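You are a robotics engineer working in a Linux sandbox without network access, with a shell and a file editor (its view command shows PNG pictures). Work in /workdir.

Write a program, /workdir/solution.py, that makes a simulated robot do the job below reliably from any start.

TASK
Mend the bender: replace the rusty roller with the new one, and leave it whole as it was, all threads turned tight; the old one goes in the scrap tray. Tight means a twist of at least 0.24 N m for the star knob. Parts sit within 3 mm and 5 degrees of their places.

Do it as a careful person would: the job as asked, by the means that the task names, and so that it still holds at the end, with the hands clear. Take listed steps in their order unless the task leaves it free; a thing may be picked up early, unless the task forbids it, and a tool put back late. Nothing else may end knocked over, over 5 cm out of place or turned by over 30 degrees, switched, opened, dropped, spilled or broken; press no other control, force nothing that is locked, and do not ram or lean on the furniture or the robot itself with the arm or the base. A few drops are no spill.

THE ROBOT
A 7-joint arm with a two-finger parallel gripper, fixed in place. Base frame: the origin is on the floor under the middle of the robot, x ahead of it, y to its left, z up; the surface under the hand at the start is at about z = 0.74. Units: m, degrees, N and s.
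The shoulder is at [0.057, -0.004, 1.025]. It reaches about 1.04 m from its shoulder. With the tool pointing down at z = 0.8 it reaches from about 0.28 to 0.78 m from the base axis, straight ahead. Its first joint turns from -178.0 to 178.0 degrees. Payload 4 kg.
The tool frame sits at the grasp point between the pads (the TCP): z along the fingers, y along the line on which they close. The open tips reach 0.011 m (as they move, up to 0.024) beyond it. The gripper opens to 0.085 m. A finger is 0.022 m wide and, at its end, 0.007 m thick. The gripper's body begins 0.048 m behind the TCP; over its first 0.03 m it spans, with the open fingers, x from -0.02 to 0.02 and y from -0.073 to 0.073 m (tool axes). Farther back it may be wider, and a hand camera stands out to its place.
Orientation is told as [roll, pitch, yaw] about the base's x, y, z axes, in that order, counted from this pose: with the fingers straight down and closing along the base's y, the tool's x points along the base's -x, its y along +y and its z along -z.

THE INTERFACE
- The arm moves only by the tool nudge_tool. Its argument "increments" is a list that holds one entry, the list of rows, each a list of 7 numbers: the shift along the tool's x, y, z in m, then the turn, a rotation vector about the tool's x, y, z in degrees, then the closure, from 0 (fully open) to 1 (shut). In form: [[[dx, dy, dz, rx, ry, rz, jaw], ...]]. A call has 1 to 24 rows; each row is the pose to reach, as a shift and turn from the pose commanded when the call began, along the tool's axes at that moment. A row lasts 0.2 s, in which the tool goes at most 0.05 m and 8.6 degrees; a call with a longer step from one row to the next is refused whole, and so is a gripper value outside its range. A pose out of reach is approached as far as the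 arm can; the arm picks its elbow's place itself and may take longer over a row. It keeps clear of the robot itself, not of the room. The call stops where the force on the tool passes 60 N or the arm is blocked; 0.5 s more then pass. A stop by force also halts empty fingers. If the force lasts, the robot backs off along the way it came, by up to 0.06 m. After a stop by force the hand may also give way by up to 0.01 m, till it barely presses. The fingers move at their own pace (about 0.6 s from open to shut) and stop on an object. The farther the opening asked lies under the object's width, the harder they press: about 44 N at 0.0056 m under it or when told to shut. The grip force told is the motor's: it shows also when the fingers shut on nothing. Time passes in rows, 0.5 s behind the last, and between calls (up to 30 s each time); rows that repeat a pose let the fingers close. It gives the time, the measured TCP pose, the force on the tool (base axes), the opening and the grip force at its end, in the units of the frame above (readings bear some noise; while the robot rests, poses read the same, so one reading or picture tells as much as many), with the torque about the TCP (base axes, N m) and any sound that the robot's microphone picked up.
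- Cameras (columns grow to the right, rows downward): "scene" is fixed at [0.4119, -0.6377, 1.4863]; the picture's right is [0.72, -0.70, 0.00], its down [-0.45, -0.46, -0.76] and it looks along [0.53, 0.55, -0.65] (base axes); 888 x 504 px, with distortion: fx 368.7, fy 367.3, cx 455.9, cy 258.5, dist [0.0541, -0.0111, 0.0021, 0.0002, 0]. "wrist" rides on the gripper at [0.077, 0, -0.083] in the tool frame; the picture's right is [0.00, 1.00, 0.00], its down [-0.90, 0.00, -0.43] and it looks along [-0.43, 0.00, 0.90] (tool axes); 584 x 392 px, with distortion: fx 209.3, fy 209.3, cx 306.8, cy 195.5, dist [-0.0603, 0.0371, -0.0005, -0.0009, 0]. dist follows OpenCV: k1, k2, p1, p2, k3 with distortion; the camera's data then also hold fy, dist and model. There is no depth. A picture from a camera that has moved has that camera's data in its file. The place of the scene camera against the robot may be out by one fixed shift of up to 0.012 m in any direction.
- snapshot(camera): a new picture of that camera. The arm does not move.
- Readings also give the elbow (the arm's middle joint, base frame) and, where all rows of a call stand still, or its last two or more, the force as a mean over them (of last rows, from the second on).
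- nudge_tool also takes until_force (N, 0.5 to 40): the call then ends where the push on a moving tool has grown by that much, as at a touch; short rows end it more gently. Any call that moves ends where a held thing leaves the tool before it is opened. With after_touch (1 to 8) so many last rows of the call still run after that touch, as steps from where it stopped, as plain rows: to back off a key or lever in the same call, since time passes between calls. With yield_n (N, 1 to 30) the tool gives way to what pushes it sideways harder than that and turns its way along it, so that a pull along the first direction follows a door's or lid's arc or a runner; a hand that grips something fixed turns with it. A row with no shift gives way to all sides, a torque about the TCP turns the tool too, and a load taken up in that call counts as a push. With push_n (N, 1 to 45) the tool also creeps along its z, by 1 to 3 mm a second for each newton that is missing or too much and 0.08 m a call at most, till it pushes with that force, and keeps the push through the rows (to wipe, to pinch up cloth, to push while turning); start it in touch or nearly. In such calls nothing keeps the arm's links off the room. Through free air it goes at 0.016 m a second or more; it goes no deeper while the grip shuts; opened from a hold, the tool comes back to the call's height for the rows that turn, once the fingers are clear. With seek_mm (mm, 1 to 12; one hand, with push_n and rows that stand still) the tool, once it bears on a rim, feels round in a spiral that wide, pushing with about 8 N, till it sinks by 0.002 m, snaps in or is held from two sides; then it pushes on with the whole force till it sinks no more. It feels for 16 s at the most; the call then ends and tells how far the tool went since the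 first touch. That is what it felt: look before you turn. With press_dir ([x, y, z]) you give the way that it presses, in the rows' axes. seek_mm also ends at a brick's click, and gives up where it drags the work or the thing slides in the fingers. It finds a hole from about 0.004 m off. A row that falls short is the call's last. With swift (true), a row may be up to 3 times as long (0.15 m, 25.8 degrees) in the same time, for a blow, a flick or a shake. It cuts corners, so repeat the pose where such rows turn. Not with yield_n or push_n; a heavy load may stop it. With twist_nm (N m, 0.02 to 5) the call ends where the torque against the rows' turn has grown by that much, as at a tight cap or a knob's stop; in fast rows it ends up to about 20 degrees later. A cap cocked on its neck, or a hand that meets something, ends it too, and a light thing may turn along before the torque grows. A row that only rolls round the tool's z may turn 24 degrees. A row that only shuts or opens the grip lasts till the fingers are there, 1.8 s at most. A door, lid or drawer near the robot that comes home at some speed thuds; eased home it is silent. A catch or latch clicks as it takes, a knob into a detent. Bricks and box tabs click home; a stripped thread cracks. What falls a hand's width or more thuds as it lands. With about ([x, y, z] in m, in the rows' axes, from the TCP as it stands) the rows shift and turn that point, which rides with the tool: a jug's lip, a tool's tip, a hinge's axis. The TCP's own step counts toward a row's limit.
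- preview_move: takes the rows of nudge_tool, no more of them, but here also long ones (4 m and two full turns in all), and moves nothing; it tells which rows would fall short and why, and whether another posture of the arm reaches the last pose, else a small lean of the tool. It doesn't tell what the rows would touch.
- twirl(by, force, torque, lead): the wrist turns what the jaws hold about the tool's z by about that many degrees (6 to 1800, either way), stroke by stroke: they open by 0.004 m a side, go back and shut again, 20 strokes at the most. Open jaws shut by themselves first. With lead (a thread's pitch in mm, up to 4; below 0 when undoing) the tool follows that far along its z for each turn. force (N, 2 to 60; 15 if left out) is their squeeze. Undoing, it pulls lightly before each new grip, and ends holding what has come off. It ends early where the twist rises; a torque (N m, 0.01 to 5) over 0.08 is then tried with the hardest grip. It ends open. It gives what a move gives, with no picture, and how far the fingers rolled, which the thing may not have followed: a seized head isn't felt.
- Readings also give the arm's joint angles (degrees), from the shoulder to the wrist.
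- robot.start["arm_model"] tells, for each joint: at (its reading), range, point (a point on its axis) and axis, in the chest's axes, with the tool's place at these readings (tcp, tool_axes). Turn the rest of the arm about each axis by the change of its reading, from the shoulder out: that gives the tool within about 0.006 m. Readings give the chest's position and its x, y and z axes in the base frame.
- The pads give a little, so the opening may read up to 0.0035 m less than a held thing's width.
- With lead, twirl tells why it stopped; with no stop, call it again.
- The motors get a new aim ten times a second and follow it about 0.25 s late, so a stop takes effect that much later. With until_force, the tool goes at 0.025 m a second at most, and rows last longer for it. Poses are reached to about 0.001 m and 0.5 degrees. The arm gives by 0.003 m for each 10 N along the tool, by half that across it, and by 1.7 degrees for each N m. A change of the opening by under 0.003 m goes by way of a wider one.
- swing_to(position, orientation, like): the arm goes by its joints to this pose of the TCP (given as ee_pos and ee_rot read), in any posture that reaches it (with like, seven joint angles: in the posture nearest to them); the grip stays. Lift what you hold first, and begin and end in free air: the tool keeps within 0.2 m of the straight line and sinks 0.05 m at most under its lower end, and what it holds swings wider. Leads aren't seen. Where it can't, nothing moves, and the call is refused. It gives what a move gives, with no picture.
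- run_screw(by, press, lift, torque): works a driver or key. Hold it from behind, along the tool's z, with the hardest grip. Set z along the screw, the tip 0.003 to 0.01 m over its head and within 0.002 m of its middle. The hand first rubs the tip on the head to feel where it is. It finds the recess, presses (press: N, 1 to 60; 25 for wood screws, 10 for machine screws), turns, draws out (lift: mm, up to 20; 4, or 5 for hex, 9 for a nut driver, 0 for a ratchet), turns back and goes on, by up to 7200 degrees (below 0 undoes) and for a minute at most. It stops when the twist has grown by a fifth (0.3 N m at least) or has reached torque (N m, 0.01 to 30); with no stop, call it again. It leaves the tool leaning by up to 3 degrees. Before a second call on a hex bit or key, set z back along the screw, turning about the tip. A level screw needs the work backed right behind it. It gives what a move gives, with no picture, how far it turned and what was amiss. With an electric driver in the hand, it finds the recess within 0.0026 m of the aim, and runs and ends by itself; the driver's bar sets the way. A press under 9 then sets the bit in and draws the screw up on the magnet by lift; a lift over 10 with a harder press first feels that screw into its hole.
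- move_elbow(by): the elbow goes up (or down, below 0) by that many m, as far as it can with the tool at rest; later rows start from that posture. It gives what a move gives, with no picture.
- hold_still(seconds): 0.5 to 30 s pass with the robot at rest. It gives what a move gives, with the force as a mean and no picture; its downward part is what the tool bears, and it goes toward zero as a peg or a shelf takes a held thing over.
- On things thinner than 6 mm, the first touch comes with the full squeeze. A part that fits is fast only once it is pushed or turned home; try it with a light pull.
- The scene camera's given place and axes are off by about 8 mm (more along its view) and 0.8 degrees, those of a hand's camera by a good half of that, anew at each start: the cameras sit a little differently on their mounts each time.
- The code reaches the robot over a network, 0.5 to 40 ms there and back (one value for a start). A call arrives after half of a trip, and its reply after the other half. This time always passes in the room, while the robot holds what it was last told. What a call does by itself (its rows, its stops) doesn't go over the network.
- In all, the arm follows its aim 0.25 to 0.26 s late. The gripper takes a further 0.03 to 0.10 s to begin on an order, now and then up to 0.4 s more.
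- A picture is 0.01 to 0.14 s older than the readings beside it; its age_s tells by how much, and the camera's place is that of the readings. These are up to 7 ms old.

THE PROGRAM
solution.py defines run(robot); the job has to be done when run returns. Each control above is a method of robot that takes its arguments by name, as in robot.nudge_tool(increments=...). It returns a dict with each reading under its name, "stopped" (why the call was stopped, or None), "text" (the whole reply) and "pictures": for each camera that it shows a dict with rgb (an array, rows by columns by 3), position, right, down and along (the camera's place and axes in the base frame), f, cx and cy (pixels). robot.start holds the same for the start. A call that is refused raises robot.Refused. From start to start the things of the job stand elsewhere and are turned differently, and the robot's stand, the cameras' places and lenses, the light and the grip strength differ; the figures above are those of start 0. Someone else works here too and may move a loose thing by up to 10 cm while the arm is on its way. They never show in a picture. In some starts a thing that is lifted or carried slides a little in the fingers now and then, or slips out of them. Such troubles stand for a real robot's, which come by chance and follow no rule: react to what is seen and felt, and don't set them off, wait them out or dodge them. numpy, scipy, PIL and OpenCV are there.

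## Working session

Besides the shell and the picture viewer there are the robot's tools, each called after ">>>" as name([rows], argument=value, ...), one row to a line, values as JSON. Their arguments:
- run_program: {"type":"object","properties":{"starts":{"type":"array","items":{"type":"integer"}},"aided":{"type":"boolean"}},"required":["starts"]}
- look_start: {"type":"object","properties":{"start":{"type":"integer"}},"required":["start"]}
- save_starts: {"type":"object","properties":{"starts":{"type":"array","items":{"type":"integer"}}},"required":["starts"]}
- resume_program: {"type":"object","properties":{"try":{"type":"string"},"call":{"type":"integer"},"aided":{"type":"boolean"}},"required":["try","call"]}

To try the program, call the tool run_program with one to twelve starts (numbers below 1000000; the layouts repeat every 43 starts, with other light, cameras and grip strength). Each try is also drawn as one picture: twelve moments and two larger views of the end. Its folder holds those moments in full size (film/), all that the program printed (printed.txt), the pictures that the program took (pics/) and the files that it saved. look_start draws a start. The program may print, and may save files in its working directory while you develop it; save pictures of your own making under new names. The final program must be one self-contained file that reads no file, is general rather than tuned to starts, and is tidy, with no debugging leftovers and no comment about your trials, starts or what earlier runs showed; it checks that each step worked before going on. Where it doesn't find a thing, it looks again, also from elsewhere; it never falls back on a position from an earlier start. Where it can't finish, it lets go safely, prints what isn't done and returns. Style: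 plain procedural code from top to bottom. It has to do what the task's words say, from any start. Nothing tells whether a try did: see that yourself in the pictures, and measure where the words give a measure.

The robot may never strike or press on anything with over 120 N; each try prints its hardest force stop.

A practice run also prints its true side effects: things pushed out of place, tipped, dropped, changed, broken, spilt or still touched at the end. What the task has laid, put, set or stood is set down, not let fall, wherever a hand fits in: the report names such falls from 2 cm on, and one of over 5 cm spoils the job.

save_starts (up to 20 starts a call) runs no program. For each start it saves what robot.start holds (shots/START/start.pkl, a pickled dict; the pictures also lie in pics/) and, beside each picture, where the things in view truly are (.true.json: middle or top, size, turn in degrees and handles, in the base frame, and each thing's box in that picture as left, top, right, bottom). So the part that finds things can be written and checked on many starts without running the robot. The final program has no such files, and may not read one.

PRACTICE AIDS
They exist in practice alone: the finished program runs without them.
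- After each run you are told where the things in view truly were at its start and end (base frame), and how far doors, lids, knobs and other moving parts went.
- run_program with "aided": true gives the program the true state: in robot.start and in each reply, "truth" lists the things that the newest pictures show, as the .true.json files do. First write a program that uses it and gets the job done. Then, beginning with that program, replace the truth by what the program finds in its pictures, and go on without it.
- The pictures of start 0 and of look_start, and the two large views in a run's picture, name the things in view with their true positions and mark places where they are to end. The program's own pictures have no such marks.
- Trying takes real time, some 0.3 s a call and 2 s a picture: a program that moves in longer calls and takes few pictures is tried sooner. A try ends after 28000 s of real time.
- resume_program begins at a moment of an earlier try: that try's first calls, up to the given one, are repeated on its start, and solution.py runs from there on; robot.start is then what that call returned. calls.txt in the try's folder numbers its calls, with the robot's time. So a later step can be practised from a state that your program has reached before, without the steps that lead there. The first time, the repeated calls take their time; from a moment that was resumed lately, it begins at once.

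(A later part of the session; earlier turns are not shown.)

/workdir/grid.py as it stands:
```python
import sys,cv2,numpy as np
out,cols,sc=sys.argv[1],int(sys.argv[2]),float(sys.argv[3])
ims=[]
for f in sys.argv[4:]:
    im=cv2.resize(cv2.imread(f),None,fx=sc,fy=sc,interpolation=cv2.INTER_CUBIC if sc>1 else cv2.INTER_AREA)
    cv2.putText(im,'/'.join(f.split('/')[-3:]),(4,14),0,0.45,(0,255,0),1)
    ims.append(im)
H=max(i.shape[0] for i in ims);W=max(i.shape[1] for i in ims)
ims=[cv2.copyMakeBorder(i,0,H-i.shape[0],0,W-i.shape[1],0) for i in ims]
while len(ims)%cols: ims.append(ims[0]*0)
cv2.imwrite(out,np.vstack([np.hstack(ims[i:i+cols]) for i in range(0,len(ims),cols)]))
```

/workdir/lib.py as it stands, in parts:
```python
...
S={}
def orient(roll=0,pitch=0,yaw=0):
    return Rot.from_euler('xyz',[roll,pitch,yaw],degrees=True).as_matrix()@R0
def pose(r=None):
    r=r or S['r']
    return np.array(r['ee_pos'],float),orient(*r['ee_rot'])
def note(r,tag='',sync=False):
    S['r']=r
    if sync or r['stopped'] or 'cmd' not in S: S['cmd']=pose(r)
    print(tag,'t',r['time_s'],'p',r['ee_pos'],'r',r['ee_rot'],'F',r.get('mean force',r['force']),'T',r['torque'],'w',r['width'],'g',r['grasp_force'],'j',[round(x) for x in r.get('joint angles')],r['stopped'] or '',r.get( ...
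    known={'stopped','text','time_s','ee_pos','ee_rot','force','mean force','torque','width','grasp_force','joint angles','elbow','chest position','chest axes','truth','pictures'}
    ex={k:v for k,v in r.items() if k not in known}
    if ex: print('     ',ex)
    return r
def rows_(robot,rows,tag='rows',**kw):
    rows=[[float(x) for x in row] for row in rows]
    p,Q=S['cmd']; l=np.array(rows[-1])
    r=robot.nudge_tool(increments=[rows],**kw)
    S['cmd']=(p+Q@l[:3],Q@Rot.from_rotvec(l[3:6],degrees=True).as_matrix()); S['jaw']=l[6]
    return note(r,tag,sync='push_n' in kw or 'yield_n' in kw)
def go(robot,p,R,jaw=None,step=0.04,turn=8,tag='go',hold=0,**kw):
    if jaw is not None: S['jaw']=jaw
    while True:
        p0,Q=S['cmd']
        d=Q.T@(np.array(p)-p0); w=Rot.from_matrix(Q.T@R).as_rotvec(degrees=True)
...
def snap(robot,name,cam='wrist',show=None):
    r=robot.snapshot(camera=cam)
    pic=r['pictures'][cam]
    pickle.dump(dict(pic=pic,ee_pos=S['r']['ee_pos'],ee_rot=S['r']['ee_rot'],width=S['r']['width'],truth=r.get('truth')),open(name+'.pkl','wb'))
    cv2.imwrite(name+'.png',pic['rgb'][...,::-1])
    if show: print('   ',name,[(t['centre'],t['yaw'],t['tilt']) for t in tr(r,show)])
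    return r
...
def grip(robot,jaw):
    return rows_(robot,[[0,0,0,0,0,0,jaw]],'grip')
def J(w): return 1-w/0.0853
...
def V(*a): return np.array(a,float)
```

View /workdir/v/g.png

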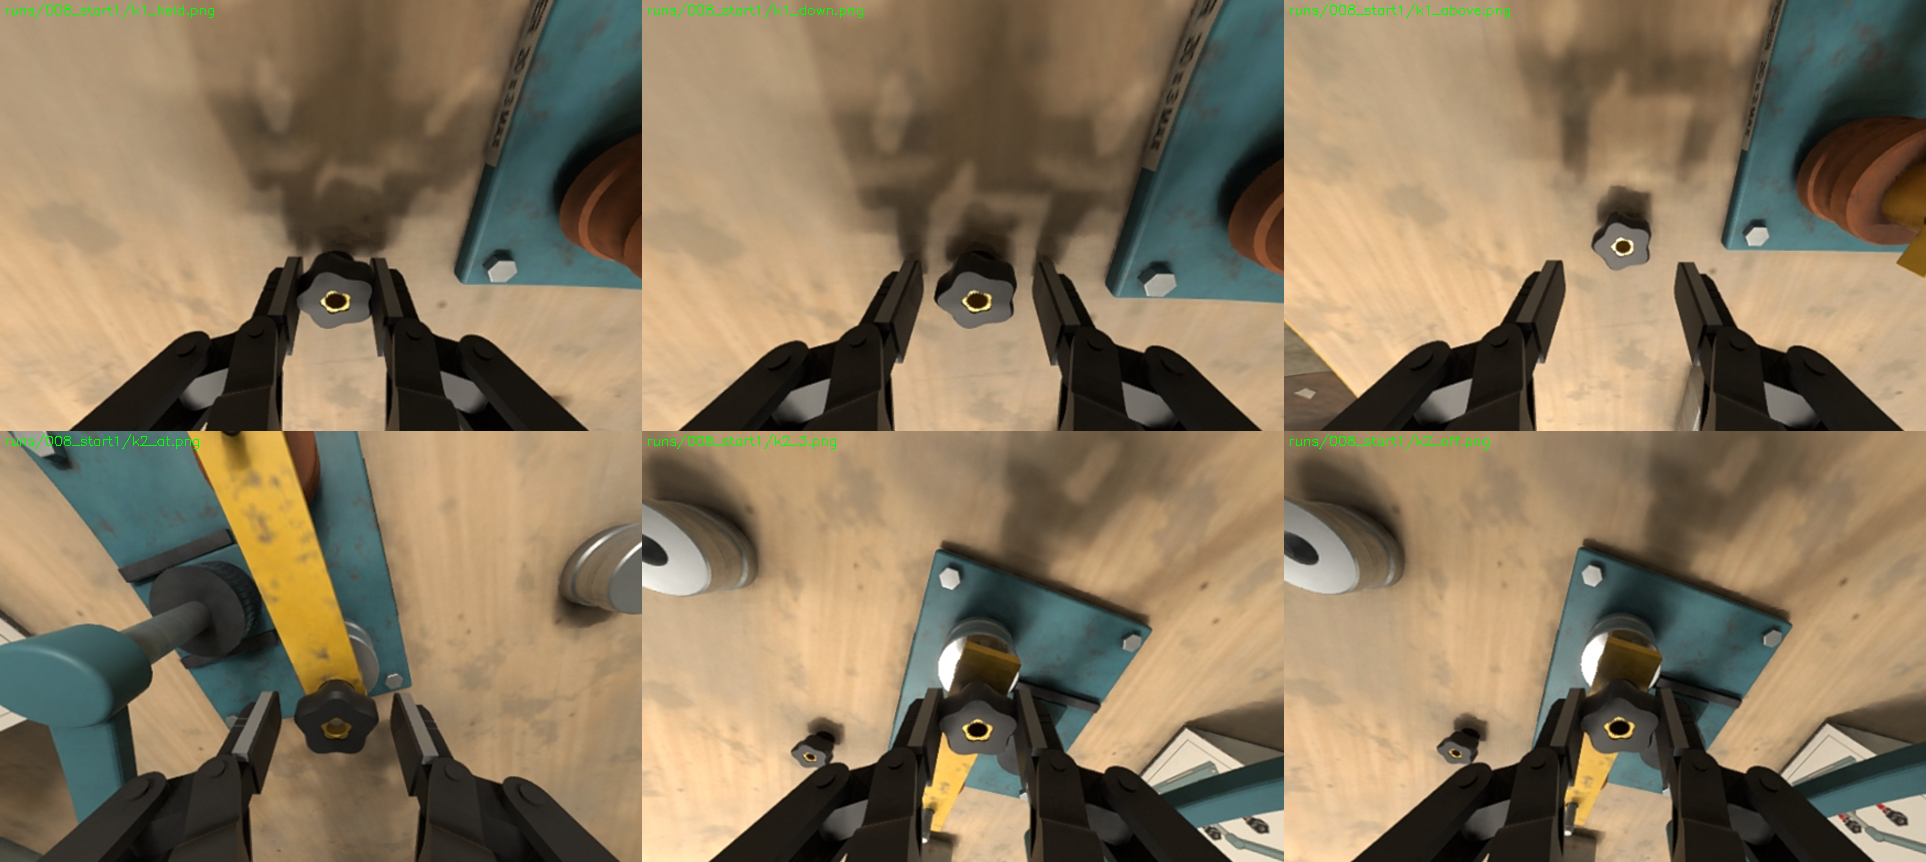

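```bash
cd /workdir; tail -3 runs/008_start1/calls.txt; python3 - <<'E'
s=open('lib.py').read()
s=s.replace("""    known={'stopped',""","""    known={"joints allow a turn about the tool's z of",'stopped',""")
s=s.replace("if k not in known}","if k not in known and not k.startswith('stopped')}")
s=s.replace("r['stopped'] or ''","(r['stopped'] or '')[:200].replace('the force on the tool changed by as much as was asked; the commanded pose now lies on the row\\'s line, as far along as the tool got','TOUCH')")
s=s.replace("""    return note(r,tag,sync='push_n' in kw or 'yield_n' in kw)""","""    note(r,tag,sync='push_n' in kw or 'yield_n' in kw)
    if r['stopped'] and "row's line" in r['stopped']:
        d=Q@l[:3]; u=d/np.linalg.norm(d)
        S['cmd']=(p+u*((pose()[0]-p)@u),Q)
    return r""")
s+='''
def park(robot,xy,z,R,w,name,what,top=0.89):
    go(robot,V(*xy,top),R)
    go(robot,V(*xy,z+0.008),R,step=0.03,hold=2)
    snap(robot,name+'_held',show=what)
    go(robot,V(*xy,z-0.008),R,step=0.002,until_force=3,tag='touch')
    grip(robot,J(w))
    go(robot,V(*xy,z+0.04),R)
    snap(robot,name+'_above',show=what)
    go(robot,V(*xy,top),R)
'''
open('lib.py','w').write(s)
E
cat lib.py > solution.py; cat >> solution.py <<'E'
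def take(robot,xy,z,R,w,name,what,up=0.89):
    go(robot,V(*xy,0.89),R,jaw=J(w),hold=2)
    snap(robot,name+'_over',show=what)
    go(robot,V(*xy,z),R,step=0.01,hold=3)
    snap(robot,name+'_around',show=what)
    grip(robot,1)
    snap(robot,name+'_grip',show=what)
    go(robot,V(*xy,up),R,step=0.005,until_force=15,tag='lift')
    rows_(robot,[[0]*6+[1]]*4,'weigh')
    snap(robot,name+'_up',show=what)
def run(robot):
    S['jaw']=1
    note(robot.hold_still(seconds=0.5))
    op=J(0.046)
    B=V(0.638,0.083,0);A=V(0.638,-0.033,0)
    for i in range(1,5):
        rows=[[0,0,0,0,0,0,op]]+[[0,0,0,0,0,24*k,op] for k in range(1,10)]
        rows+=[[0,0,0,0,0,216,1]]+[[0,0,0,0,0,216-24*k,1] for k in range(1,10)]
        r=rows_(robot,rows,'stroke')
        z=pose()[0][2]
        r=rows_(robot,[[0,0,-0.005,0,0,0,1]]*3,'pull')
        if pose()[0][2]-z>0.003: break
        r=rows_(robot,[[0,0,0.00425,0,0,0,1]],'back')
    snap(robot,'k2_off',show='star knob')
    p,Q=S['cmd']
    go(robot,p+[0,0,0.03],Q,step=0.004,until_force=8)
    R=orient(0,0,-90)
    go(robot,B+[0,0,0.9],R)
    print(note(robot.move_elbow(by=0.3),'elbow',sync=True)['elbow'])
    park(robot,(0.52,0.16),0.74+0.028,R,0.055,'k2','star knob')
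    take(robot,(0.638,0.025),0.832,R,0.044,'bar','bridge bar')
    park(robot,(0.53,0.03),0.765,R,0.05,'bar','bridge bar')
    take(robot,A[:2],0.819,R,0.046,'col','brass collar')
    park(robot,(0.45,-0.08),0.767,R,0.05,'col','brass collar')
    take(robot,A[:2],0.790,R,0.068,'rus','rusty roller')
    park(robot,(0.648,-0.305),0.774,R,0.068,'rus','rusty roller')
    go(robot,A+[0,0,0.89],R,hold=2)
    snap(robot,'post_over')
    go(robot,A+[-0.04,0,0.86],R,hold=2)
    snap(robot,'post_side')
    go(robot,A+[-0.04,0,0.89],R)
    take(robot,(0.44,0.086),0.770,R,0.068,'new','roller')
    go(robot,A+[0,0,0.875],R,hold=2)
    snap(robot,'new_over',show='roller')
E
```

```text
80 349.3 s snapshot
81 350.3 s nudge_tool
82 350.4 s snapshot
```

>>> resume_program(try="runs/008_start1", call=82, aided=true)

```text
start 1: the program ran to its end; ended at 448 s after 82 calls; force stops 0; side effects: rr roller1 is still touched; picture: runs/009_start1/film.png
truly, at the start (base frame, m): roller middle [0.638, 0.083, 0.776], turned -90.0 degrees; brass collar middle [0.638, 0.083, 0.799], turned -90.0 degrees; roller middle [0.44, 0.086, 0.756], turned 116.0 degrees; brass collar middle [0.638, -0.033, 0.799], turned -90.0 degrees; bridge bar middle [0.638, 0.025, 0.811], turned -90.0 degrees; star knob middle [0.638, 0.083, 0.827], turned -90.0 degrees; star knob middle [0.638, -0.033, 0.827], turned -90.0 degrees; rusty roller middle [0.638, -0.033, 0.776], turned -90.0 degrees; scrap tray top [0.648, -0.305, 0.744], turned -90.0 degrees; bender crank middle [0.719, 0.054, 0.823], turned to 0.0 degrees (shut 0.0, open 360.0)
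truly, at the end (base frame, m): roller middle [0.638, 0.083, 0.776], turned -90.0 degrees; brass collar middle [0.638, 0.083, 0.799], turned -90.0 degrees; roller middle [0.64, -0.032, 0.859], turned 116.0 degrees; brass collar middle [0.45, -0.081, 0.747], turned -90.0 degrees; bridge bar middle [0.45, -0.023, 0.753], turned -90.0 degrees; star knob middle [0.519, 0.16, 0.752], turned -102.0 degrees; star knob middle [0.52, -0.08, 0.752], turned -90.0 degrees; rusty roller middle [0.638, -0.033, 0.776], turned -94.0 degrees; scrap tray top [0.648, -0.305, 0.744], turned -90.0 degrees; bender crank middle [0.719, 0.054, 0.823], turned to -0.0 degrees (shut 0.0, open 360.0); scrap tray middle [0.648, -0.305, 0.757], turned -90.0 degrees; bender leaflet middle [0.97, -0.144, 0.873], turned -88.0 degrees
truly, parts that move: bender crank turns from 0 (shut) to 360 (open) degrees: 0 at the start, 0 to 0 on the way, -0 at the end
w 0.068 g 0.0 j [-23, 55, -18, 69, -5, 63, 99]  
      {'stops so far': 2}
go t 426.6 p [0.6503, -0.3031, 0.8135] r [-0.8, -0.2, -89.8] F [-0.1, -0.4, -0.4] T [0.01, 0.0, 0.01] w 0.068 g 0.0 j [-30, 62, -10, 47, 10, 72, 113]  
      {'stops so far': 2}
    rus_above [([0.638, -0.033, 0.776], -94.0, 0)]
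go t 427.6 p [0.6505, -0.3037, 0.8914] r [-0.7, -0.4, -89.5] F [-1.1, 0.4, -1.0] T [0.0, 0.01, 0.0] w 0.068 g 0.1 j [-30, 58, -10, 41, 9, 82, 114]  
      {'stops so far': 2}
go t 429.9 p [0.6392, -0.033, 0.8888] r [-0.7, -0.5, -89.7] F [0.06, 0.67, 0.06] T [-0.02, 0.0, 0.01] w 0.068 g 0.1 j [-8, 45, -10, 69, 8, 67, 88]  
      {'stops so far': 2}
go t 431.4 p [0.5977, -0.0324, 0.858] r [-0.7, -0.5, -89.7] F [-0.22, 0.12, -0.42] T [-0.04, 0.0, -0.01] w 0.068 g 0.0 j [-9, 42, -10, 81, 8, 58, 87]  
      {'stops so far': 2}
go t 432.2 p [0.5994, -0.0315, 0.888] r [-0.7, -0.5, -89.7] F [-0.4, -0.4, -0.6] T [0.01, 0.01, -0.01] w 0.068 g 0.0 j [-9, 40, -10, 79, 8, 62, 88]  
      {'stops so far': 2}
go t 434.1 p [0.4417, 0.0847, 0.8913] r [-0.7, -0.5, -89.7] F [-0.39, 0.55, 0.13] T [-0.04, 0.01, -0.01] w 0.068 g 0.1 j [3, 24, -13, 109, 7, 49, 70]  
      {'stops so far': 2}
    new_over [([0.638, 0.083, 0.776], -90.0, 0), ([0.44, 0.086, 0.756], 116.0, 0)]
go t 437.7 p [0.4388, 0.0847, 0.7705] r [-0.7, -0.5, -89.7] F [0.45, -0.1, -0.06] T [0.0, -0.02, -0.01] w 0.068 g 0.0 j [6, 37, -9, 116, 13, 28, 66]  
      {'stops so far': 2}
    new_around [([0.638, 0.083, 0.776], -90.0, 0), ([0.44, 0.086, 0.756], 116.0, 0)]
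grip t 439.2 p [0.4395, 0.0849, 0.771] r [-0.6, -0.5, -89.7] F [0.39, 0.12, 0.32] T [0.07, -0.02, -0.02] w 0.0514 g 44.0 j [6, 37, -9, 116, 13, 28, 66]  
      {'stops so far': 2}
    new_grip [([0.638, 0.083, 0.776], -90.0, 0), ([0.439, 0.086, 0.756], 116.0, 0)]
lift t 444.7 p [0.4407, 0.086, 0.8899] r [-0.6, -0.5, -89.7] F [0.2, -0.4, -4.7] T [-0.02, -0.01, 0.03] w 0.0514 g 44.7 j [4, 24, -12, 110, 7, 48, 71]  
      {'stops so far': 2}
weigh t 446.0 p [0.4407, 0.086, 0.8897] r [-0.6, -0.5, -89.7] F [0.02, 0.11, -4.57] T [-0.02, -0.04, -0.01] w 0.0514 g 44.4 j [4, 24, -12, 110, 7, 48, 71]  
      {'stops so far': 2}
    new_up [([0.638, 0.083, 0.776], -90.0, 0), ([0.44, 0.087, 0.875], 116.0, 0)]
go t 448.2 p [0.6398, -0.0329, 0.8735] r [-0.6, -0.5, -89.7] F [0.69, -0.36, -4.35] T [0.0, 0.02, 0.0] w 0.0514 g 45.3 j [-8, 46, -10, 70, 9, 65, 88]  
      {'stops so far': 2}
    new_over [([0.638, 0.083, 0.776], -90.0, 0), ([0.64, -0.032, 0.859], 116.0, 0)]
```

```bash
cd /workdir; d=$(ls -d runs/* | tail -1); echo $d; cat $d/printed.txt | cut -c1-230 | head -70
```

```text
runs/009_start1
 t 350.3 p [0.6384, 0.0819, 0.8467] r [-0.1, 0.3, -72.1] F [-1.5, -0.04, -1.42] T [-0.02, 0.01, 0.01] w 0.0357 g 44.4 j [-20, 69, -75, 70, 64, 84, 62]  
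stroke t 357.6 p [0.6385, 0.0828, 0.8478] r [0.1, 0.2, -72.0] F [-4.5, 0.2, 1.3] T [0.04, 0.12, -0.05] w 0.0357 g 44.5 j [-20, 69, -75, 70, 65, 84, 62]  
pull t 358.7 p [0.6387, 0.0827, 0.8517] r [0.0, 0.1, -72.3] F [-1.98, 0.73, -0.71] T [-0.02, 0.03, -0.02] w 0.0357 g 44.7 j [-20, 68, -75, 70, 64, 84, 62]  
    k2_off [([0.639, 0.083, 0.838], -85.0, 0), ([0.52, -0.08, 0.752], -90.0, 0)]
go t 360.9 p [0.6386, 0.0831, 0.8822] r [0.0, 0.0, -72.3] F [0.0, 0.2, -0.6] T [0.0, 0.01, 0.02] w 0.0357 g 45.2 j [-20, 66, -75, 68, 62, 87, 64]  
go t 362.1 p [0.6386, 0.0846, 0.8998] r [0.1, -0.4, -90.3] F [0.7, -0.2, -0.6] T [0.02, 0.02, 0.0] w 0.0357 g 44.3 j [-19, 63, -74, 66, 60, 87, 47]  
elbow t 364.9 p [0.6388, 0.0845, 0.8993] r [0.1, -0.4, -90.2] F [0.1, -0.1, -0.5] T [0.0, 0.03, 0.0] w 0.0357 g 44.3 j [2, 45, -12, 68, 10, 68, 75]  
      {'out of reach, approached as far as the arm can': 'row 1'}
[0.3572, 0.0086, 1.3224]
go t 366.2 p [0.5207, 0.1584, 0.8931] r [0.2, 0.1, -90.2] F [-0.1, 0.1, 0.4] T [0.04, 0.02, -0.01] w 0.0357 g 44.8 j [10, 34, -14, 91, 9, 56, 63]  
go t 367.9 p [0.52, 0.1591, 0.7776] r [0.1, 0.1, -90.1] F [0.27, 0.25, -1.02] T [-0.01, -0.03, -0.02] w 0.0357 g 44.5 j [12, 44, -11, 98, 12, 40, 60]  
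    k2_held [([0.52, 0.159, 0.764], -102.0, 0), ([0.52, -0.08, 0.752], -90.0, 0)]
touch t 370.3 p [0.5194, 0.1603, 0.7653] r [0.1, 0.1, -90.1] F [-0.7, -0.3, 0.8] T [-0.01, 0.0, 0.01] w 0.0357 g 44.4 j [12, 45, -11, 98, 13, 38, 60] stopped in row 9: TOUCH 
grip t 371.2 p [0.5188, 0.1587, 0.7654] r [0.1, 0.1, -90.2] F [0.05, -0.22, -0.11] T [0.0, 0.0, -0.01] w 0.055 g 0.0 j [12, 45, -11, 98, 13, 38, 60]  
go t 372.1 p [0.5178, 0.1594, 0.8089] r [0.1, 0.1, -90.2] F [-0.9, 0.3, 0.6] T [0.02, -0.05, 0.03] w 0.055 g 0.1 j [11, 41, -12, 97, 12, 44, 61]  
    k2_above [([0.519, 0.16, 0.752], -102.0, 0), ([0.52, -0.08, 0.752], -90.0, 0)]
go t 373.4 p [0.5187, 0.1589, 0.8891] r [0.1, 0.2, -90.1] F [-0.7, 0.0, 1.2] T [0.02, 0.01, 0.0] w 0.055 g 0.0 j [10, 34, -15, 92, 10, 55, 63]  
go t 375.3 p [0.6353, 0.0225, 0.8901] r [0.1, 0.2, -90.2] F [0.48, -0.09, 0.16] T [-0.04, 0.02, 0.0] w 0.044 g 0.0 j [-5, 44, -14, 71, 10, 66, 81]  
    bar_over [([0.638, 0.025, 0.811], -90.0, 0)]
go t 377.7 p [0.6383, 0.0246, 0.8372] r [1.5, 0.1, -90.2] F [-3.62, -0.7, 9.94] T [0.01, -0.52, 0.0] w 0.044 g 0.0 j [-5, 48, -13, 75, 12, 57, 79]  
    bar_around [([0.638, 0.025, 0.811], -90.0, 0)]
grip t 379.1 p [0.6413, 0.0243, 0.8385] r [0.6, -0.1, -90.2] F [1.65, -0.19, 10.77] T [0.01, -0.01, 0.02] w 0.0002 g 34.9 j [-4, 48, -13, 73, 12, 59, 80]  
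    bar_grip [([0.637, 0.025, 0.811], -90.0, 0)]
lift t 380.2 p [0.638, 0.0245, 0.8386] r [-0.2, -0.1, -90.2] F [-0.4, 0.4, 1.6] T [0.04, 0.03, 0.02] w 0.0002 g 26.1 j [-4, 48, -13, 73, 12, 60, 80] stopped in row 3: the held thing left the tool; the commanded pose is now the mea
weigh t 381.6 p [0.6381, 0.0244, 0.8386] r [-0.2, -0.1, -90.2] F [-0.53, 0.13, 0.66] T [0.02, -0.04, -0.01] w 0.0002 g 25.9 j [-4, 48, -13, 73, 12, 60, 80]  
    bar_up [([0.637, 0.025, 0.811], -90.0, 0)]
go t 383.0 p [0.5283, 0.0287, 0.8914] r [0.1, -0.1, -90.2] F [1.1, -0.6, 0.2] T [-0.04, 0.03, 0.01] w 0.0002 g 25.4 j [-7, 32, -16, 95, 10, 54, 78]  
go t 384.7 p [0.5313, 0.0298, 0.7724] r [0.0, -0.1, -90.2] F [0.15, 0.05, -0.71] T [0.01, 0.02, -0.01] w 0.0002 g 25.7 j [-4, 44, -12, 100, 14, 38, 74]  
    bar_held [([0.637, 0.025, 0.811], -90.0, 0)]
touch t 386.6 p [0.5308, 0.0298, 0.7639] r [0.0, -0.1, -90.2] F [0.2, -0.7, 1.2] T [0.0, -0.01, 0.01] w 0.0002 g 26.3 j [-4, 44, -12, 101, 14, 36, 74] stopped in row 7: TOUCH 
grip t 387.8 p [0.5305, 0.0298, 0.764] r [0.1, -0.1, -90.2] F [-0.01, 0.17, 0.44] T [-0.01, -0.02, -0.03] w 0.0507 g 0.0 j [-4, 44, -12, 101, 14, 36, 74]  
go t 388.7 p [0.5303, 0.0294, 0.8057] r [0.1, -0.1, -90.2] F [-0.5, 0.3, -0.1] T [0.05, 0.01, 0.0] w 0.0507 g 0.1 j [-6, 40, -14, 100, 13, 42, 75]  
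    bar_above [([0.637, 0.025, 0.811], -90.0, 0)]
go t 389.9 p [0.5318, 0.0302, 0.8896] r [0.2, 0.0, -90.2] F [0.3, -1.0, -0.1] T [0.05, 0.01, -0.03] w 0.0507 g 0.2 j [-7, 32, -16, 94, 11, 54, 77]  
go t 391.7 p [0.638, -0.0338, 0.8914] r [0.1, 0.0, -90.2] F [0.5, -0.29, -0.04] T [-0.01, 0.02, 0.01] w 0.0464 g 0.0 j [-11, 45, -15, 70, 12, 67, 85]  
    col_over [([0.638, -0.033, 0.799], -90.0, 0)]
go t 394.5 p [0.6375, -0.0331, 0.8193] r [0.1, 0.0, -90.2] F [0.04, 0.04, 0.02] T [0.03, 0.0, -0.01] w 0.0464 g 0.2 j [-11, 50, -14, 74, 13, 57, 84]  
    col_around [([0.638, -0.033, 0.799], -90.0, 0)]
grip t 396.0 p [0.6376, -0.0331, 0.8196] r [0.1, 0.0, -90.2] F [-0.01, -0.03, 0.08] T [-0.02, 0.03, 0.03] w 0.0299 g 44.7 j [-11, 50, -14, 74, 13, 57, 84]  
    col_grip [([0.638, -0.033, 0.799], -90.0, 0)]
lift t 399.6 p [0.6385, -0.0336, 0.8907] r [0.0, -0.2, -89.9] F [0.0, -0.8, -2.6] T [-0.21, 0.0, -0.01] w 0.0299 g 45.4 j [-11, 45, -16, 70, 12, 67, 85]  
weigh t 400.9 p [0.6385, -0.0336, 0.8902] r [0.0, -0.2, -89.9] F [0.16, 0.01, -3.54] T [-0.2, 0.0, 0.0] w 0.0299 g 44.9 j [-11, 45, -16, 70, 12, 67, 85]  
    col_up [([0.639, -0.034, 0.87], -90.0, 0)]
go t 402.5 p [0.4508, -0.0794, 0.8904] r [0.2, 0.0, -89.9] F [1.4, 0.2, -3.8] T [-0.17, 0.04, -0.04] w 0.0299 g 44.5 j [-25, 25, -18, 109, 10, 48, 92]  
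go t 404.3 p [0.4504, -0.0815, 0.7744] r [0.1, 0.0, -89.9] F [0.11, -0.05, -4.31] T [-0.19, 0.0, 0.01] w 0.0299 g 44.3 j [-21, 38, -13, 115, 16, 29, 86]  
    col_held [([0.45, -0.082, 0.754], -90.0, 0)]
touch t 406.2 p [0.4502, -0.0808, 0.7676] r [0.0, 0.0, -89.9] F [-0.3, 1.0, -4.0] T [-0.19, 0.03, -0.05] w 0.0299 g 44.3 j [-21, 39, -12, 115, 17, 28, 86] stopped in row 6: TOUCH 
grip t 407.1 p [0.4513, -0.0807, 0.7676] r [0.0, 0.0, -89.9] F [0.29, 0.02, -0.49] T [-0.01, -0.03, 0.02] w 0.0505 g 0.0 j [-21, 39, -12, 115, 17, 28, 86]  
go t 407.9 p [0.4499, -0.0787, 0.807] r [0.2, 0.0, -89.9] F [-0.2, 0.7, 0.5] T [-0.01, 0.02, 0.0] w 0.0505 g 0.2 j [-22, 34, -15, 114, 15, 34, 87]  
    col_above [([0.45, -0.081, 0.747], -90.0, 0)]
go t 409.1 p [0.4499, -0.0802, 0.8893] r [0.1, 0.0, -89.9] F [0.8, 0.0, -0.1] T [0.0, 0.0, -0.01] w 0.0505 g 0.1 j [-26, 25, -19, 109, 11, 48, 91]  
go t 411.0 p [0.6395, -0.033, 0.8904] r [0.1, 0.0, -89.9] F [1.27, 0.09, 0.27] T [0.01, 0.0, 0.03] w 0.0684 g 0.1 j [-12, 46, -17, 69, 13, 67, 85]  
    rus_over [([0.638, -0.033, 0.776], -90.0, 0)]
go t 414.2 p [0.6387, -0.0339, 0.7901] r [0.1, 0.0, -89.9] F [-0.15, -0.27, -0.46] T [-0.01, 0.03, 0.0] w 0.0684 g 0.1 j [-12, 52, -16, 75, 15, 54, 83]  
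    rus_around [([0.638, -0.033, 0.776], -90.0, 0)]
grip t 415.9 p [0.6382, -0.034, 0.7903] r [0.2, 0.1, -89.9] F [-0.75, -0.24, 0.22] T [-0.04, 0.08, -0.04] w 0.0518 g 44.9 j [-12, 52, -16, 76, 15, 54, 83]  
    rus_grip [([0.638, -0.033, 0.776], -90.0, 0)]
lift t 418.4 p [0.6379, -0.0333, 0.8181] r [0.1, 0.1, -89.9] F [-1.9, 0.0, 0.0] T [-0.02, -0.57, 0.03] w 0.014 g 44.9 j [-12, 50, -16, 74, 15, 57, 83] stopped in row 9: TOUCH 
weigh t 419.8 p [0.6379, -0.0333, 0.8181] r [0.1, 0.1, -89.9] F [-0.61, -0.02, 0.42] T [-0.04, -0.26, 0.01] w 0.014 g 44.8 j [-12, 50, -16, 74, 15, 57, 83]  
    rus_up [([0.638, -0.033, 0.776], -92.0, 0)]
go t 421.2 p [0.6381, -0.0403, 0.8199] r [-1.3, 12.6, -92.5] F [-0.4, 0.9, 1.8] T [0.22, 0.31, 0.05] w 0.014 g 45.4 j [-20, 53, -19, 71, 3, 60, 94] stopped in row 5: the arm was blocked (hand on something outside); the commanded p
      {'stops so far': 1}
go t 422.6 p [0.6378, -0.0434, 0.819] r [-2.0, 20.1, -94.7] F [-2.4, 1.6, 1.2] T [0.25, -0.1, -0.09] w 0.014 g 44.7 j [-24, 54, -19, 70, -5, 62, 100] stopped in row 5: the arm was blocked (hand on something outside); the commanded
      {'stops so far': 2}
    rus_held [([0.638, -0.033, 0.776], -94.0, 0)]
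touch t 423.5 p [0.6378, -0.0433, 0.819] r [-2.1, 19.7, -94.5] F [0.2, 0.3, 1.4] T [0.09, 0.35, 0.15] w 0.014 g 44.9 j [-23, 54, -18, 69, -5, 62, 100] stopped in row 1: TOUCH 
      {'stops so far': 2}
grip t 424.6 p [0.6387, -0.0436, 0.8184] r [-2.6, 19.3, -94.7] F [-0.17, 0.12, 0.2] T [-0.01, -0.01, 0.03] w 0.068 g 0.0 j [-23, 55, -18, 69, -5, 63, 99]  
      {'stops so far': 2}
go t 426.6 p [0.6503, -0.3031, 0.8135] r [-0.8, -0.2, -89.8] F [-0.1, -0.4, -0.4] T [0.01, 0.0, 0.01] w 0.068 g 0.0 j [-30, 62, -10, 47, 10, 72, 113]  
```

```bash
cd /workdir; d=runs/009_start1; python3 grid.py v/g.png 3 1.1 $d/{bar_over,bar_around,bar_grip,col_around,col_up,col_above,rus_over,rus_grip,rus_up,post_over,post_side,new_grip}.png; grep -n . $d/calls.txt | sed -n '83,135p'
```

```text
83:83 350.3 s hold_still
84:84 357.6 s nudge_tool
85:85 358.7 s nudge_tool
86:86 358.7 s snapshot
87:87 360.9 s nudge_tool
88:88 362.1 s nudge_tool
89:89 364.9 s move_elbow
90:90 366.2 s nudge_tool
91:91 367.9 s nudge_tool
92:92 368.0 s snapshot
93:93 370.3 s nudge_tool
94:94 371.2 s nudge_tool
95:95 372.1 s nudge_tool
96:96 372.2 s snapshot
97:97 373.4 s nudge_tool
98:98 375.3 s nudge_tool
99:99 375.3 s snapshot
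100:100 377.7 s nudge_tool
101:101 377.8 s snapshot
102:102 379.1 s nudge_tool
103:103 379.2 s snapshot
104:104 380.2 s nudge_tool
105:105 381.6 s nudge_tool
106:106 381.6 s snapshot
107:107 383.0 s nudge_tool
108:108 384.7 s nudge_tool
109:109 384.7 s snapshot
110:110 386.6 s nudge_tool
111:111 387.8 s nudge_tool
112:112 388.7 s nudge_tool
113:113 388.8 s snapshot
114:114 389.9 s nudge_tool
115:115 391.7 s nudge_tool
116:116 391.7 s snapshot
117:117 394.5 s nudge_tool
118:118 394.5 s snapshot
119:119 396.0 s nudge_tool
120:120 396.0 s snapshot
121:121 399.6 s nudge_tool
122:122 400.9 s nudge_tool
123:123 401.0 s snapshot
124:124 402.5 s nudge_tool
125:125 404.3 s nudge_tool
126:126 404.3 s snapshot
127:127 406.2 s nudge_tool
128:128 407.1 s nudge_tool
129:129 407.9 s nudge_tool
130:130 407.9 s snapshot
131:131 409.1 s nudge_tool
132:132 411.0 s nudge_tool
133:133 411.0 s snapshot
134:134 414.2 s nudge_tool
135:135 414.2 s snapshot
```

View /workdir/v/g.png

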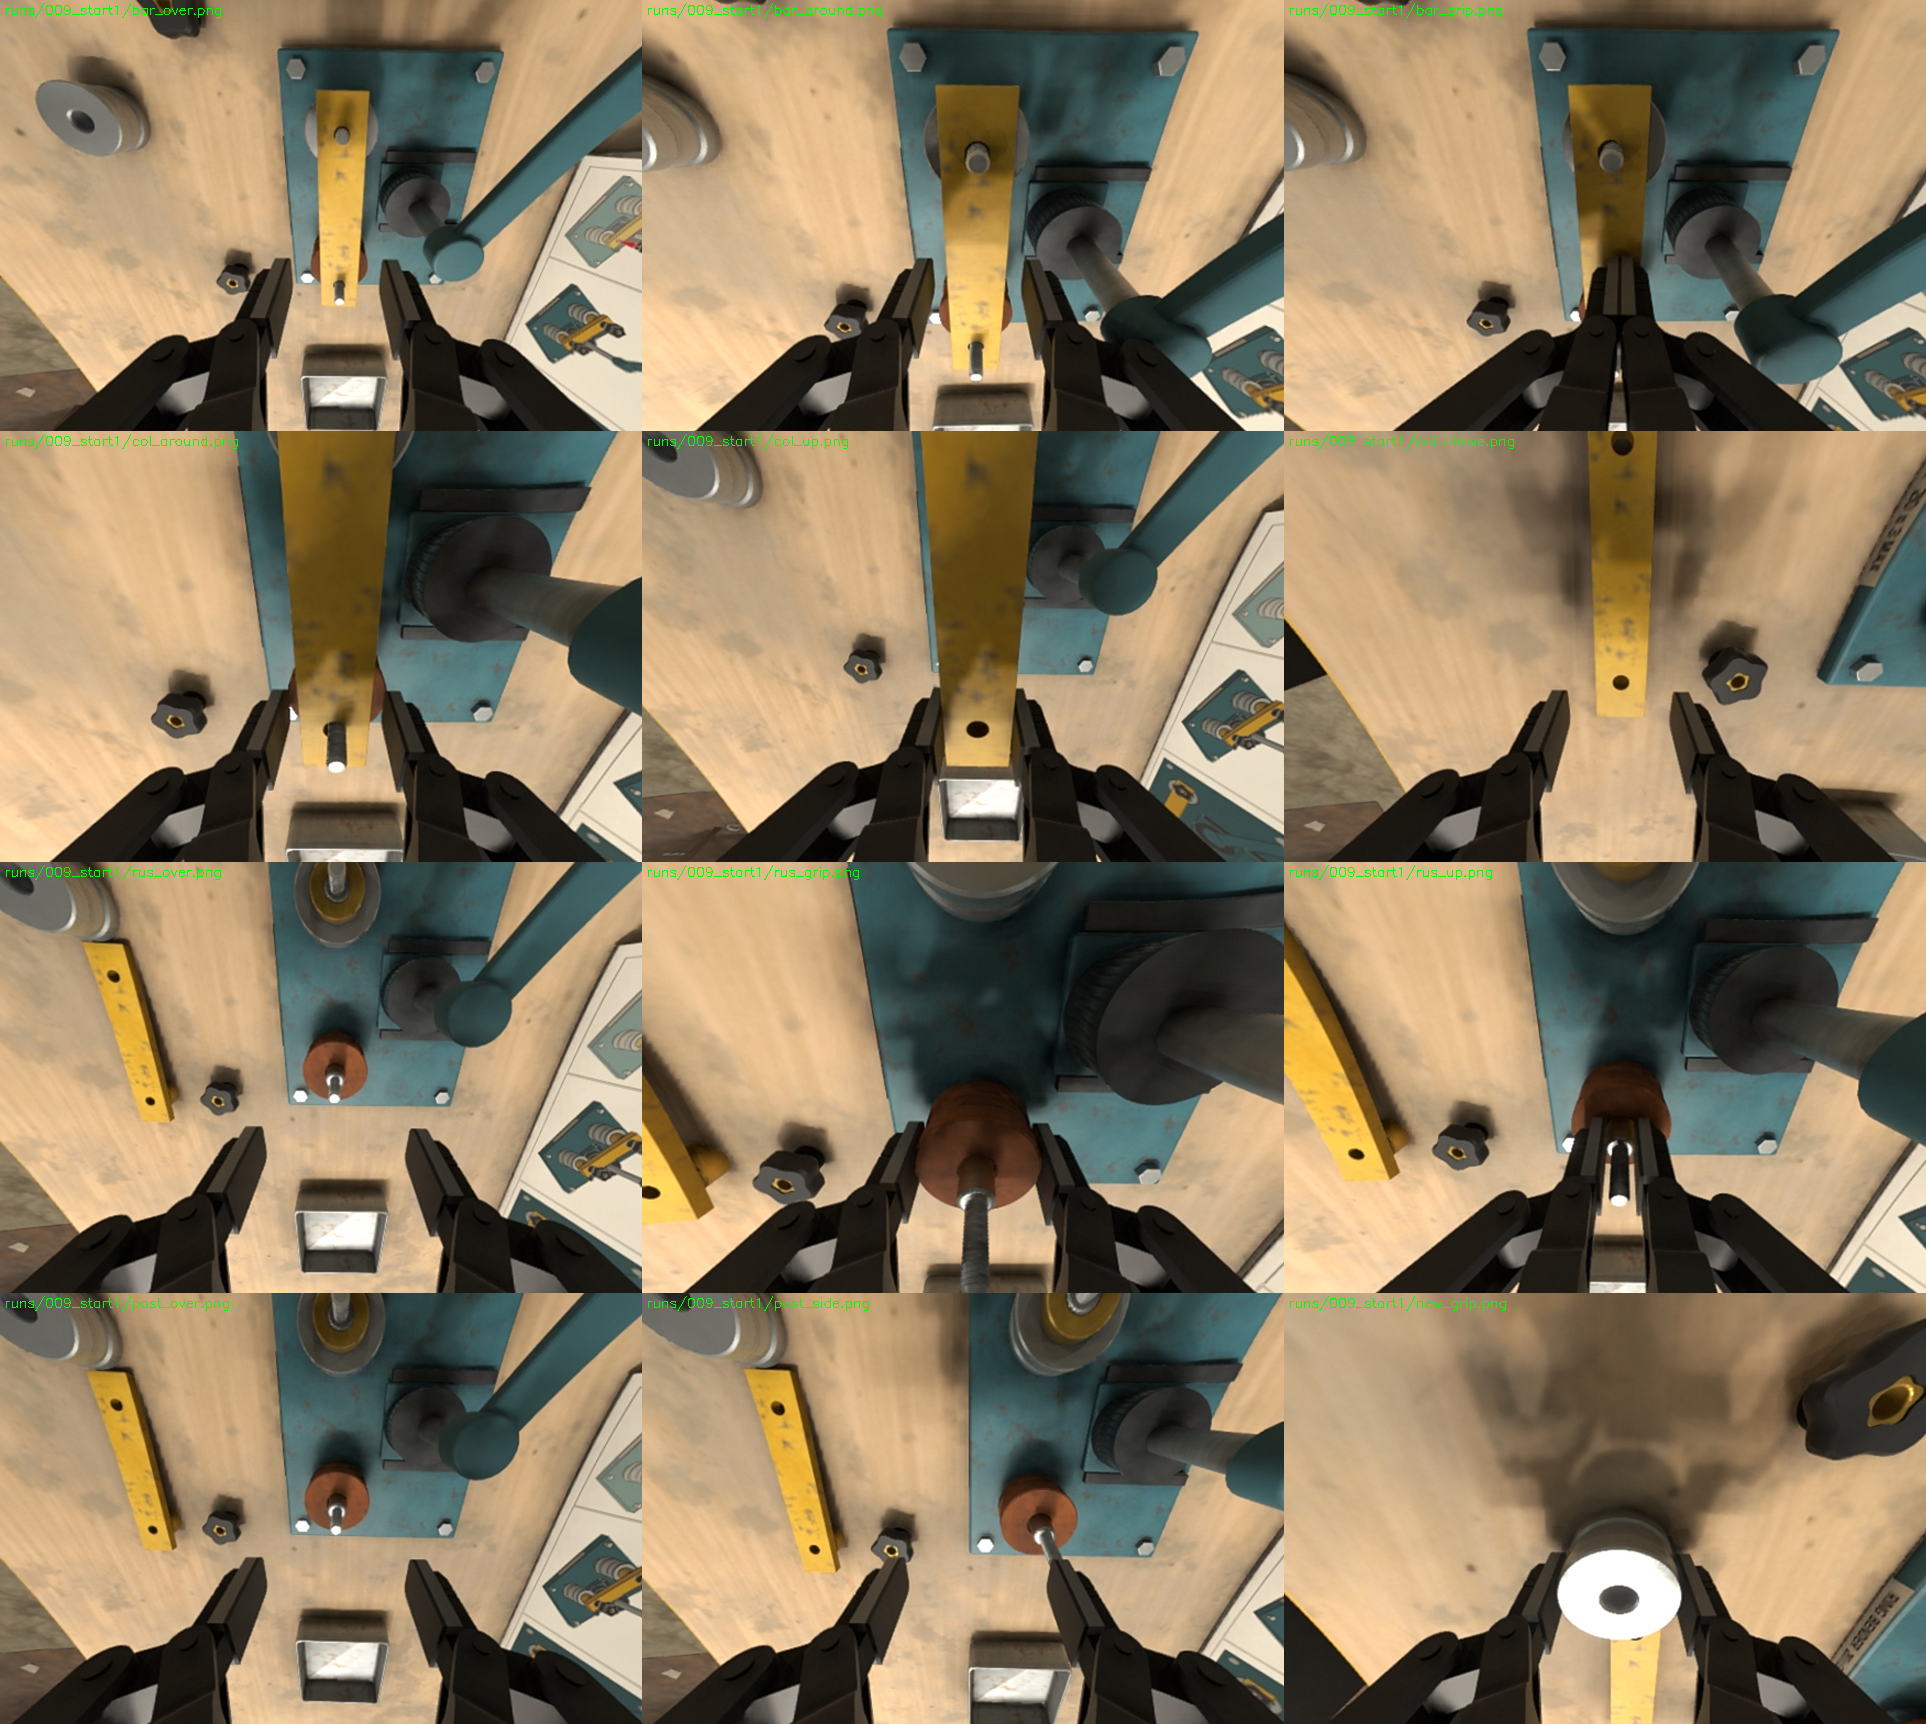

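```bash
cd /workdir; cat >> lib.py <<'E'
def take(robot,xy,z,R,w,name,what,up=0.89):
    go(robot,V(*xy,0.89),R,jaw=J(w),hold=2)
    snap(robot,name+'_over',show=what)
    r=go(robot,V(*xy,z),R,step=0.01,hold=3)
    assert abs(r['force'][2])<4
    snap(robot,name+'_around',show=what)
    w=grip(robot,1)['width']
    snap(robot,name+'_grip',show=what)
    if up is None: return
    r=go(robot,V(*xy,up),R,step=0.005,until_force=15,tag='lift')
    assert not r['stopped'] and abs(r['width']-w)<0.003
    rows_(robot,[[0]*6+[1]]*4,'weigh')
    snap(robot,name+'_up',show=what)
E
cat lib.py > solution.py; cat >> solution.py <<'E'
def run(robot):
    S['jaw']=J(0.055)
    note(robot.hold_still(seconds=0.5))
    B=V(0.638,0.083,0);A=V(0.638,-0.033,0)
    R=orient(0,0,-90)
    take(robot,(0.638,-0.008),0.832,R,0.042,'bar','bridge bar')
    park(robot,(0.53,0.0),0.765,R,0.05,'bar','bridge bar')
    take(robot,A[:2],0.819,R,0.046,'col','brass collar')
    park(robot,(0.45,-0.08),0.767,R,0.05,'col','brass collar')
    take(robot,A[:2],0.787,R,0.068,'rus','rusty roller',up=None)
    for i in range(12):
        r=rows_(robot,[[0,0,-0.003,0,0,0,1]]*3,'up')
        if i%3==2: snap(robot,f'rus_{i}',show='rusty roller')
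        if r['width']<0.045: return
    go(robot,A+[0,0,0.89],R,step=0.005)
    park(robot,(0.648,-0.305),0.774,R,0.068,'rus','rusty roller')
    go(robot,A+[0,0,0.89],R,hold=2)
    snap(robot,'post_over')
    go(robot,A+[-0.04,0,0.87],R,hold=2)
    snap(robot,'post_side')
    go(robot,A+[-0.04,0,0.89],R)
    take(robot,(0.44,0.086),0.770,R,0.068,'new','roller')
    go(robot,A+[0,0,0.885],R,hold=2)
    snap(robot,'new_over2',show='roller')
E
```

```text
(no output)
```

>>> resume_program(try="runs/009_start1", call=97, aided=true)

```text
start 1: the program ran to its end; ended at 465 s after 82 calls; force stops 0; side effects: rr roller1 is still touched; picture: runs/010_start1/film.png
truly, at the start (base frame, m): roller middle [0.638, 0.083, 0.776], turned -90.0 degrees; brass collar middle [0.638, 0.083, 0.799], turned -90.0 degrees; roller middle [0.44, 0.086, 0.756], turned 116.0 degrees; brass collar middle [0.638, -0.033, 0.799], turned -90.0 degrees; bridge bar middle [0.638, 0.025, 0.811], turned -90.0 degrees; star knob middle [0.638, 0.083, 0.827], turned -90.0 degrees; star knob middle [0.638, -0.033, 0.827], turned -90.0 degrees; rusty roller middle [0.638, -0.033, 0.776], turned -90.0 degrees; scrap tray top [0.648, -0.305, 0.744], turned -90.0 degrees; bender crank middle [0.719, 0.054, 0.823], turned to 0.0 degrees (shut 0.0, open 360.0)
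truly, at the end (base frame, m): roller middle [0.638, 0.083, 0.776], turned -90.0 degrees; brass collar middle [0.638, 0.083, 0.799], turned -90.0 degrees; roller middle [0.639, -0.034, 0.871], turned 116.0 degrees; brass collar middle [0.45, -0.081, 0.747], turned -90.0 degrees; bridge bar middle [0.531, 0.032, 0.744], turned -90.0 degrees; star knob middle [0.519, 0.16, 0.752], turned -102.0 degrees; star knob middle [0.52, -0.08, 0.752], turned -90.0 degrees; rusty roller middle [0.648, -0.305, 0.76], turned -90.0 degrees; scrap tray top [0.648, -0.305, 0.744], turned -90.0 degrees; bender crank middle [0.719, 0.054, 0.823], turned to 0.0 degrees (shut 0.0, open 360.0); scrap tray middle [0.648, -0.305, 0.757], turned -90.0 degrees; bender leaflet middle [0.97, -0.144, 0.873], turned -88.0 degrees
truly, parts that move: bender crank turns from 0 (shut) to 360 (open) degrees: 0 at the start, 0 to 0 on the way, 0 at the end
0)]
touch t 441.9 p [0.6477, -0.3051, 0.771] r [-0.1, -0.2, -90.0] F [0.3, -0.2, -2.8] T [-0.06, 0.03, 0.02] w 0.052 g 45.0 j [-32, 64, -12, 51, 12, 66, 112] stopped in row 9: TOUCH 
grip t 442.8 p [0.6477, -0.3058, 0.7715] r [-0.1, -0.2, -90.0] F [-0.06, -0.02, -0.91] T [-0.01, 0.01, 0.02] w 0.0676 g 0.1 j [-32, 64, -12, 51, 12, 66, 112]  
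go t 443.8 p [0.6471, -0.3058, 0.8153] r [-0.1, -0.2, -90.0] F [0.4, -0.3, -1.9] T [0.01, 0.01, 0.0] w 0.0676 g 0.0 j [-32, 61, -12, 49, 12, 71, 112]  
    rus_above [([0.648, -0.305, 0.76], -90.0, 0)]
go t 444.8 p [0.646, -0.3053, 0.8907] r [0.0, -0.2, -90.0] F [-0.2, 0.6, -0.5] T [-0.01, 0.01, -0.02] w 0.0676 g 0.0 j [-32, 57, -13, 43, 11, 80, 113]  
go t 447.1 p [0.638, -0.034, 0.8875] r [-0.1, -0.2, -90.0] F [-0.18, 0.49, 0.14] T [0.05, -0.05, 0.02] w 0.0676 g 0.0 j [-10, 45, -14, 70, 11, 66, 86]  
go t 448.5 p [0.5982, -0.034, 0.8695] r [-0.1, -0.2, -90.0] F [-0.34, 0.11, -0.13] T [0.01, -0.02, 0.0] w 0.0676 g 0.0 j [-12, 42, -14, 81, 11, 59, 85]  
go t 449.3 p [0.5977, -0.0342, 0.8885] r [-0.1, -0.2, -90.0] F [-0.3, -0.3, 0.0] T [-0.01, 0.0, 0.01] w 0.0676 g 0.0 j [-12, 40, -14, 80, 11, 62, 85]  
go t 451.3 p [0.4415, 0.0858, 0.8896] r [-0.1, -0.2, -90.0] F [-0.49, 0.47, 0.04] T [-0.02, 0.0, -0.03] w 0.0676 g 0.1 j [0, 24, -18, 110, 10, 48, 68]  
    new_over [([0.638, 0.083, 0.776], -90.0, 0), ([0.44, 0.086, 0.756], 116.0, 0)]
go t 454.9 p [0.4411, 0.0868, 0.7689] r [-0.1, -0.2, -90.0] F [-0.03, 0.1, 0.0] T [0.02, -0.04, 0.01] w 0.0676 g 0.0 j [4, 38, -12, 117, 16, 27, 62]  
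    new_around [([0.638, 0.083, 0.776], -90.0, 0), ([0.44, 0.086, 0.756], 116.0, 0)]
grip t 456.4 p [0.4408, 0.0868, 0.7691] r [-0.1, -0.2, -90.0] F [-0.23, -0.01, 0.22] T [-0.06, 0.1, -0.03] w 0.0517 g 44.7 j [4, 38, -12, 117, 16, 27, 62]  
    new_grip [([0.638, 0.083, 0.776], -90.0, 0), ([0.441, 0.086, 0.756], 116.0, 0)]
lift t 461.8 p [0.441, 0.0869, 0.8887] r [-0.1, -0.2, -90.0] F [-0.8, 0.4, -4.5] T [-0.01, 0.01, -0.03] w 0.0517 g 44.3 j [0, 24, -17, 110, 9, 48, 68]  
weigh t 463.1 p [0.4409, 0.0868, 0.8884] r [-0.1, -0.2, -90.0] F [0.12, 0.07, -4.55] T [0.01, 0.02, 0.02] w 0.0517 g 44.0 j [0, 24, -17, 110, 9, 48, 68]  
    new_up [([0.638, 0.083, 0.776], -90.0, 0), ([0.441, 0.086, 0.875], 116.0, 0)]
go t 465.3 p [0.639, -0.034, 0.8844] r [-0.1, -0.2, -90.0] F [0.66, -0.54, -4.71] T [0.01, -0.02, 0.0] w 0.0517 g 44.4 j [-10, 46, -14, 70, 11, 66, 86]  
    new_over2 [([0.638, 0.083, 0.776], -90.0, 0), ([0.639, -0.034, 0.871], 116.0, 0)]
```

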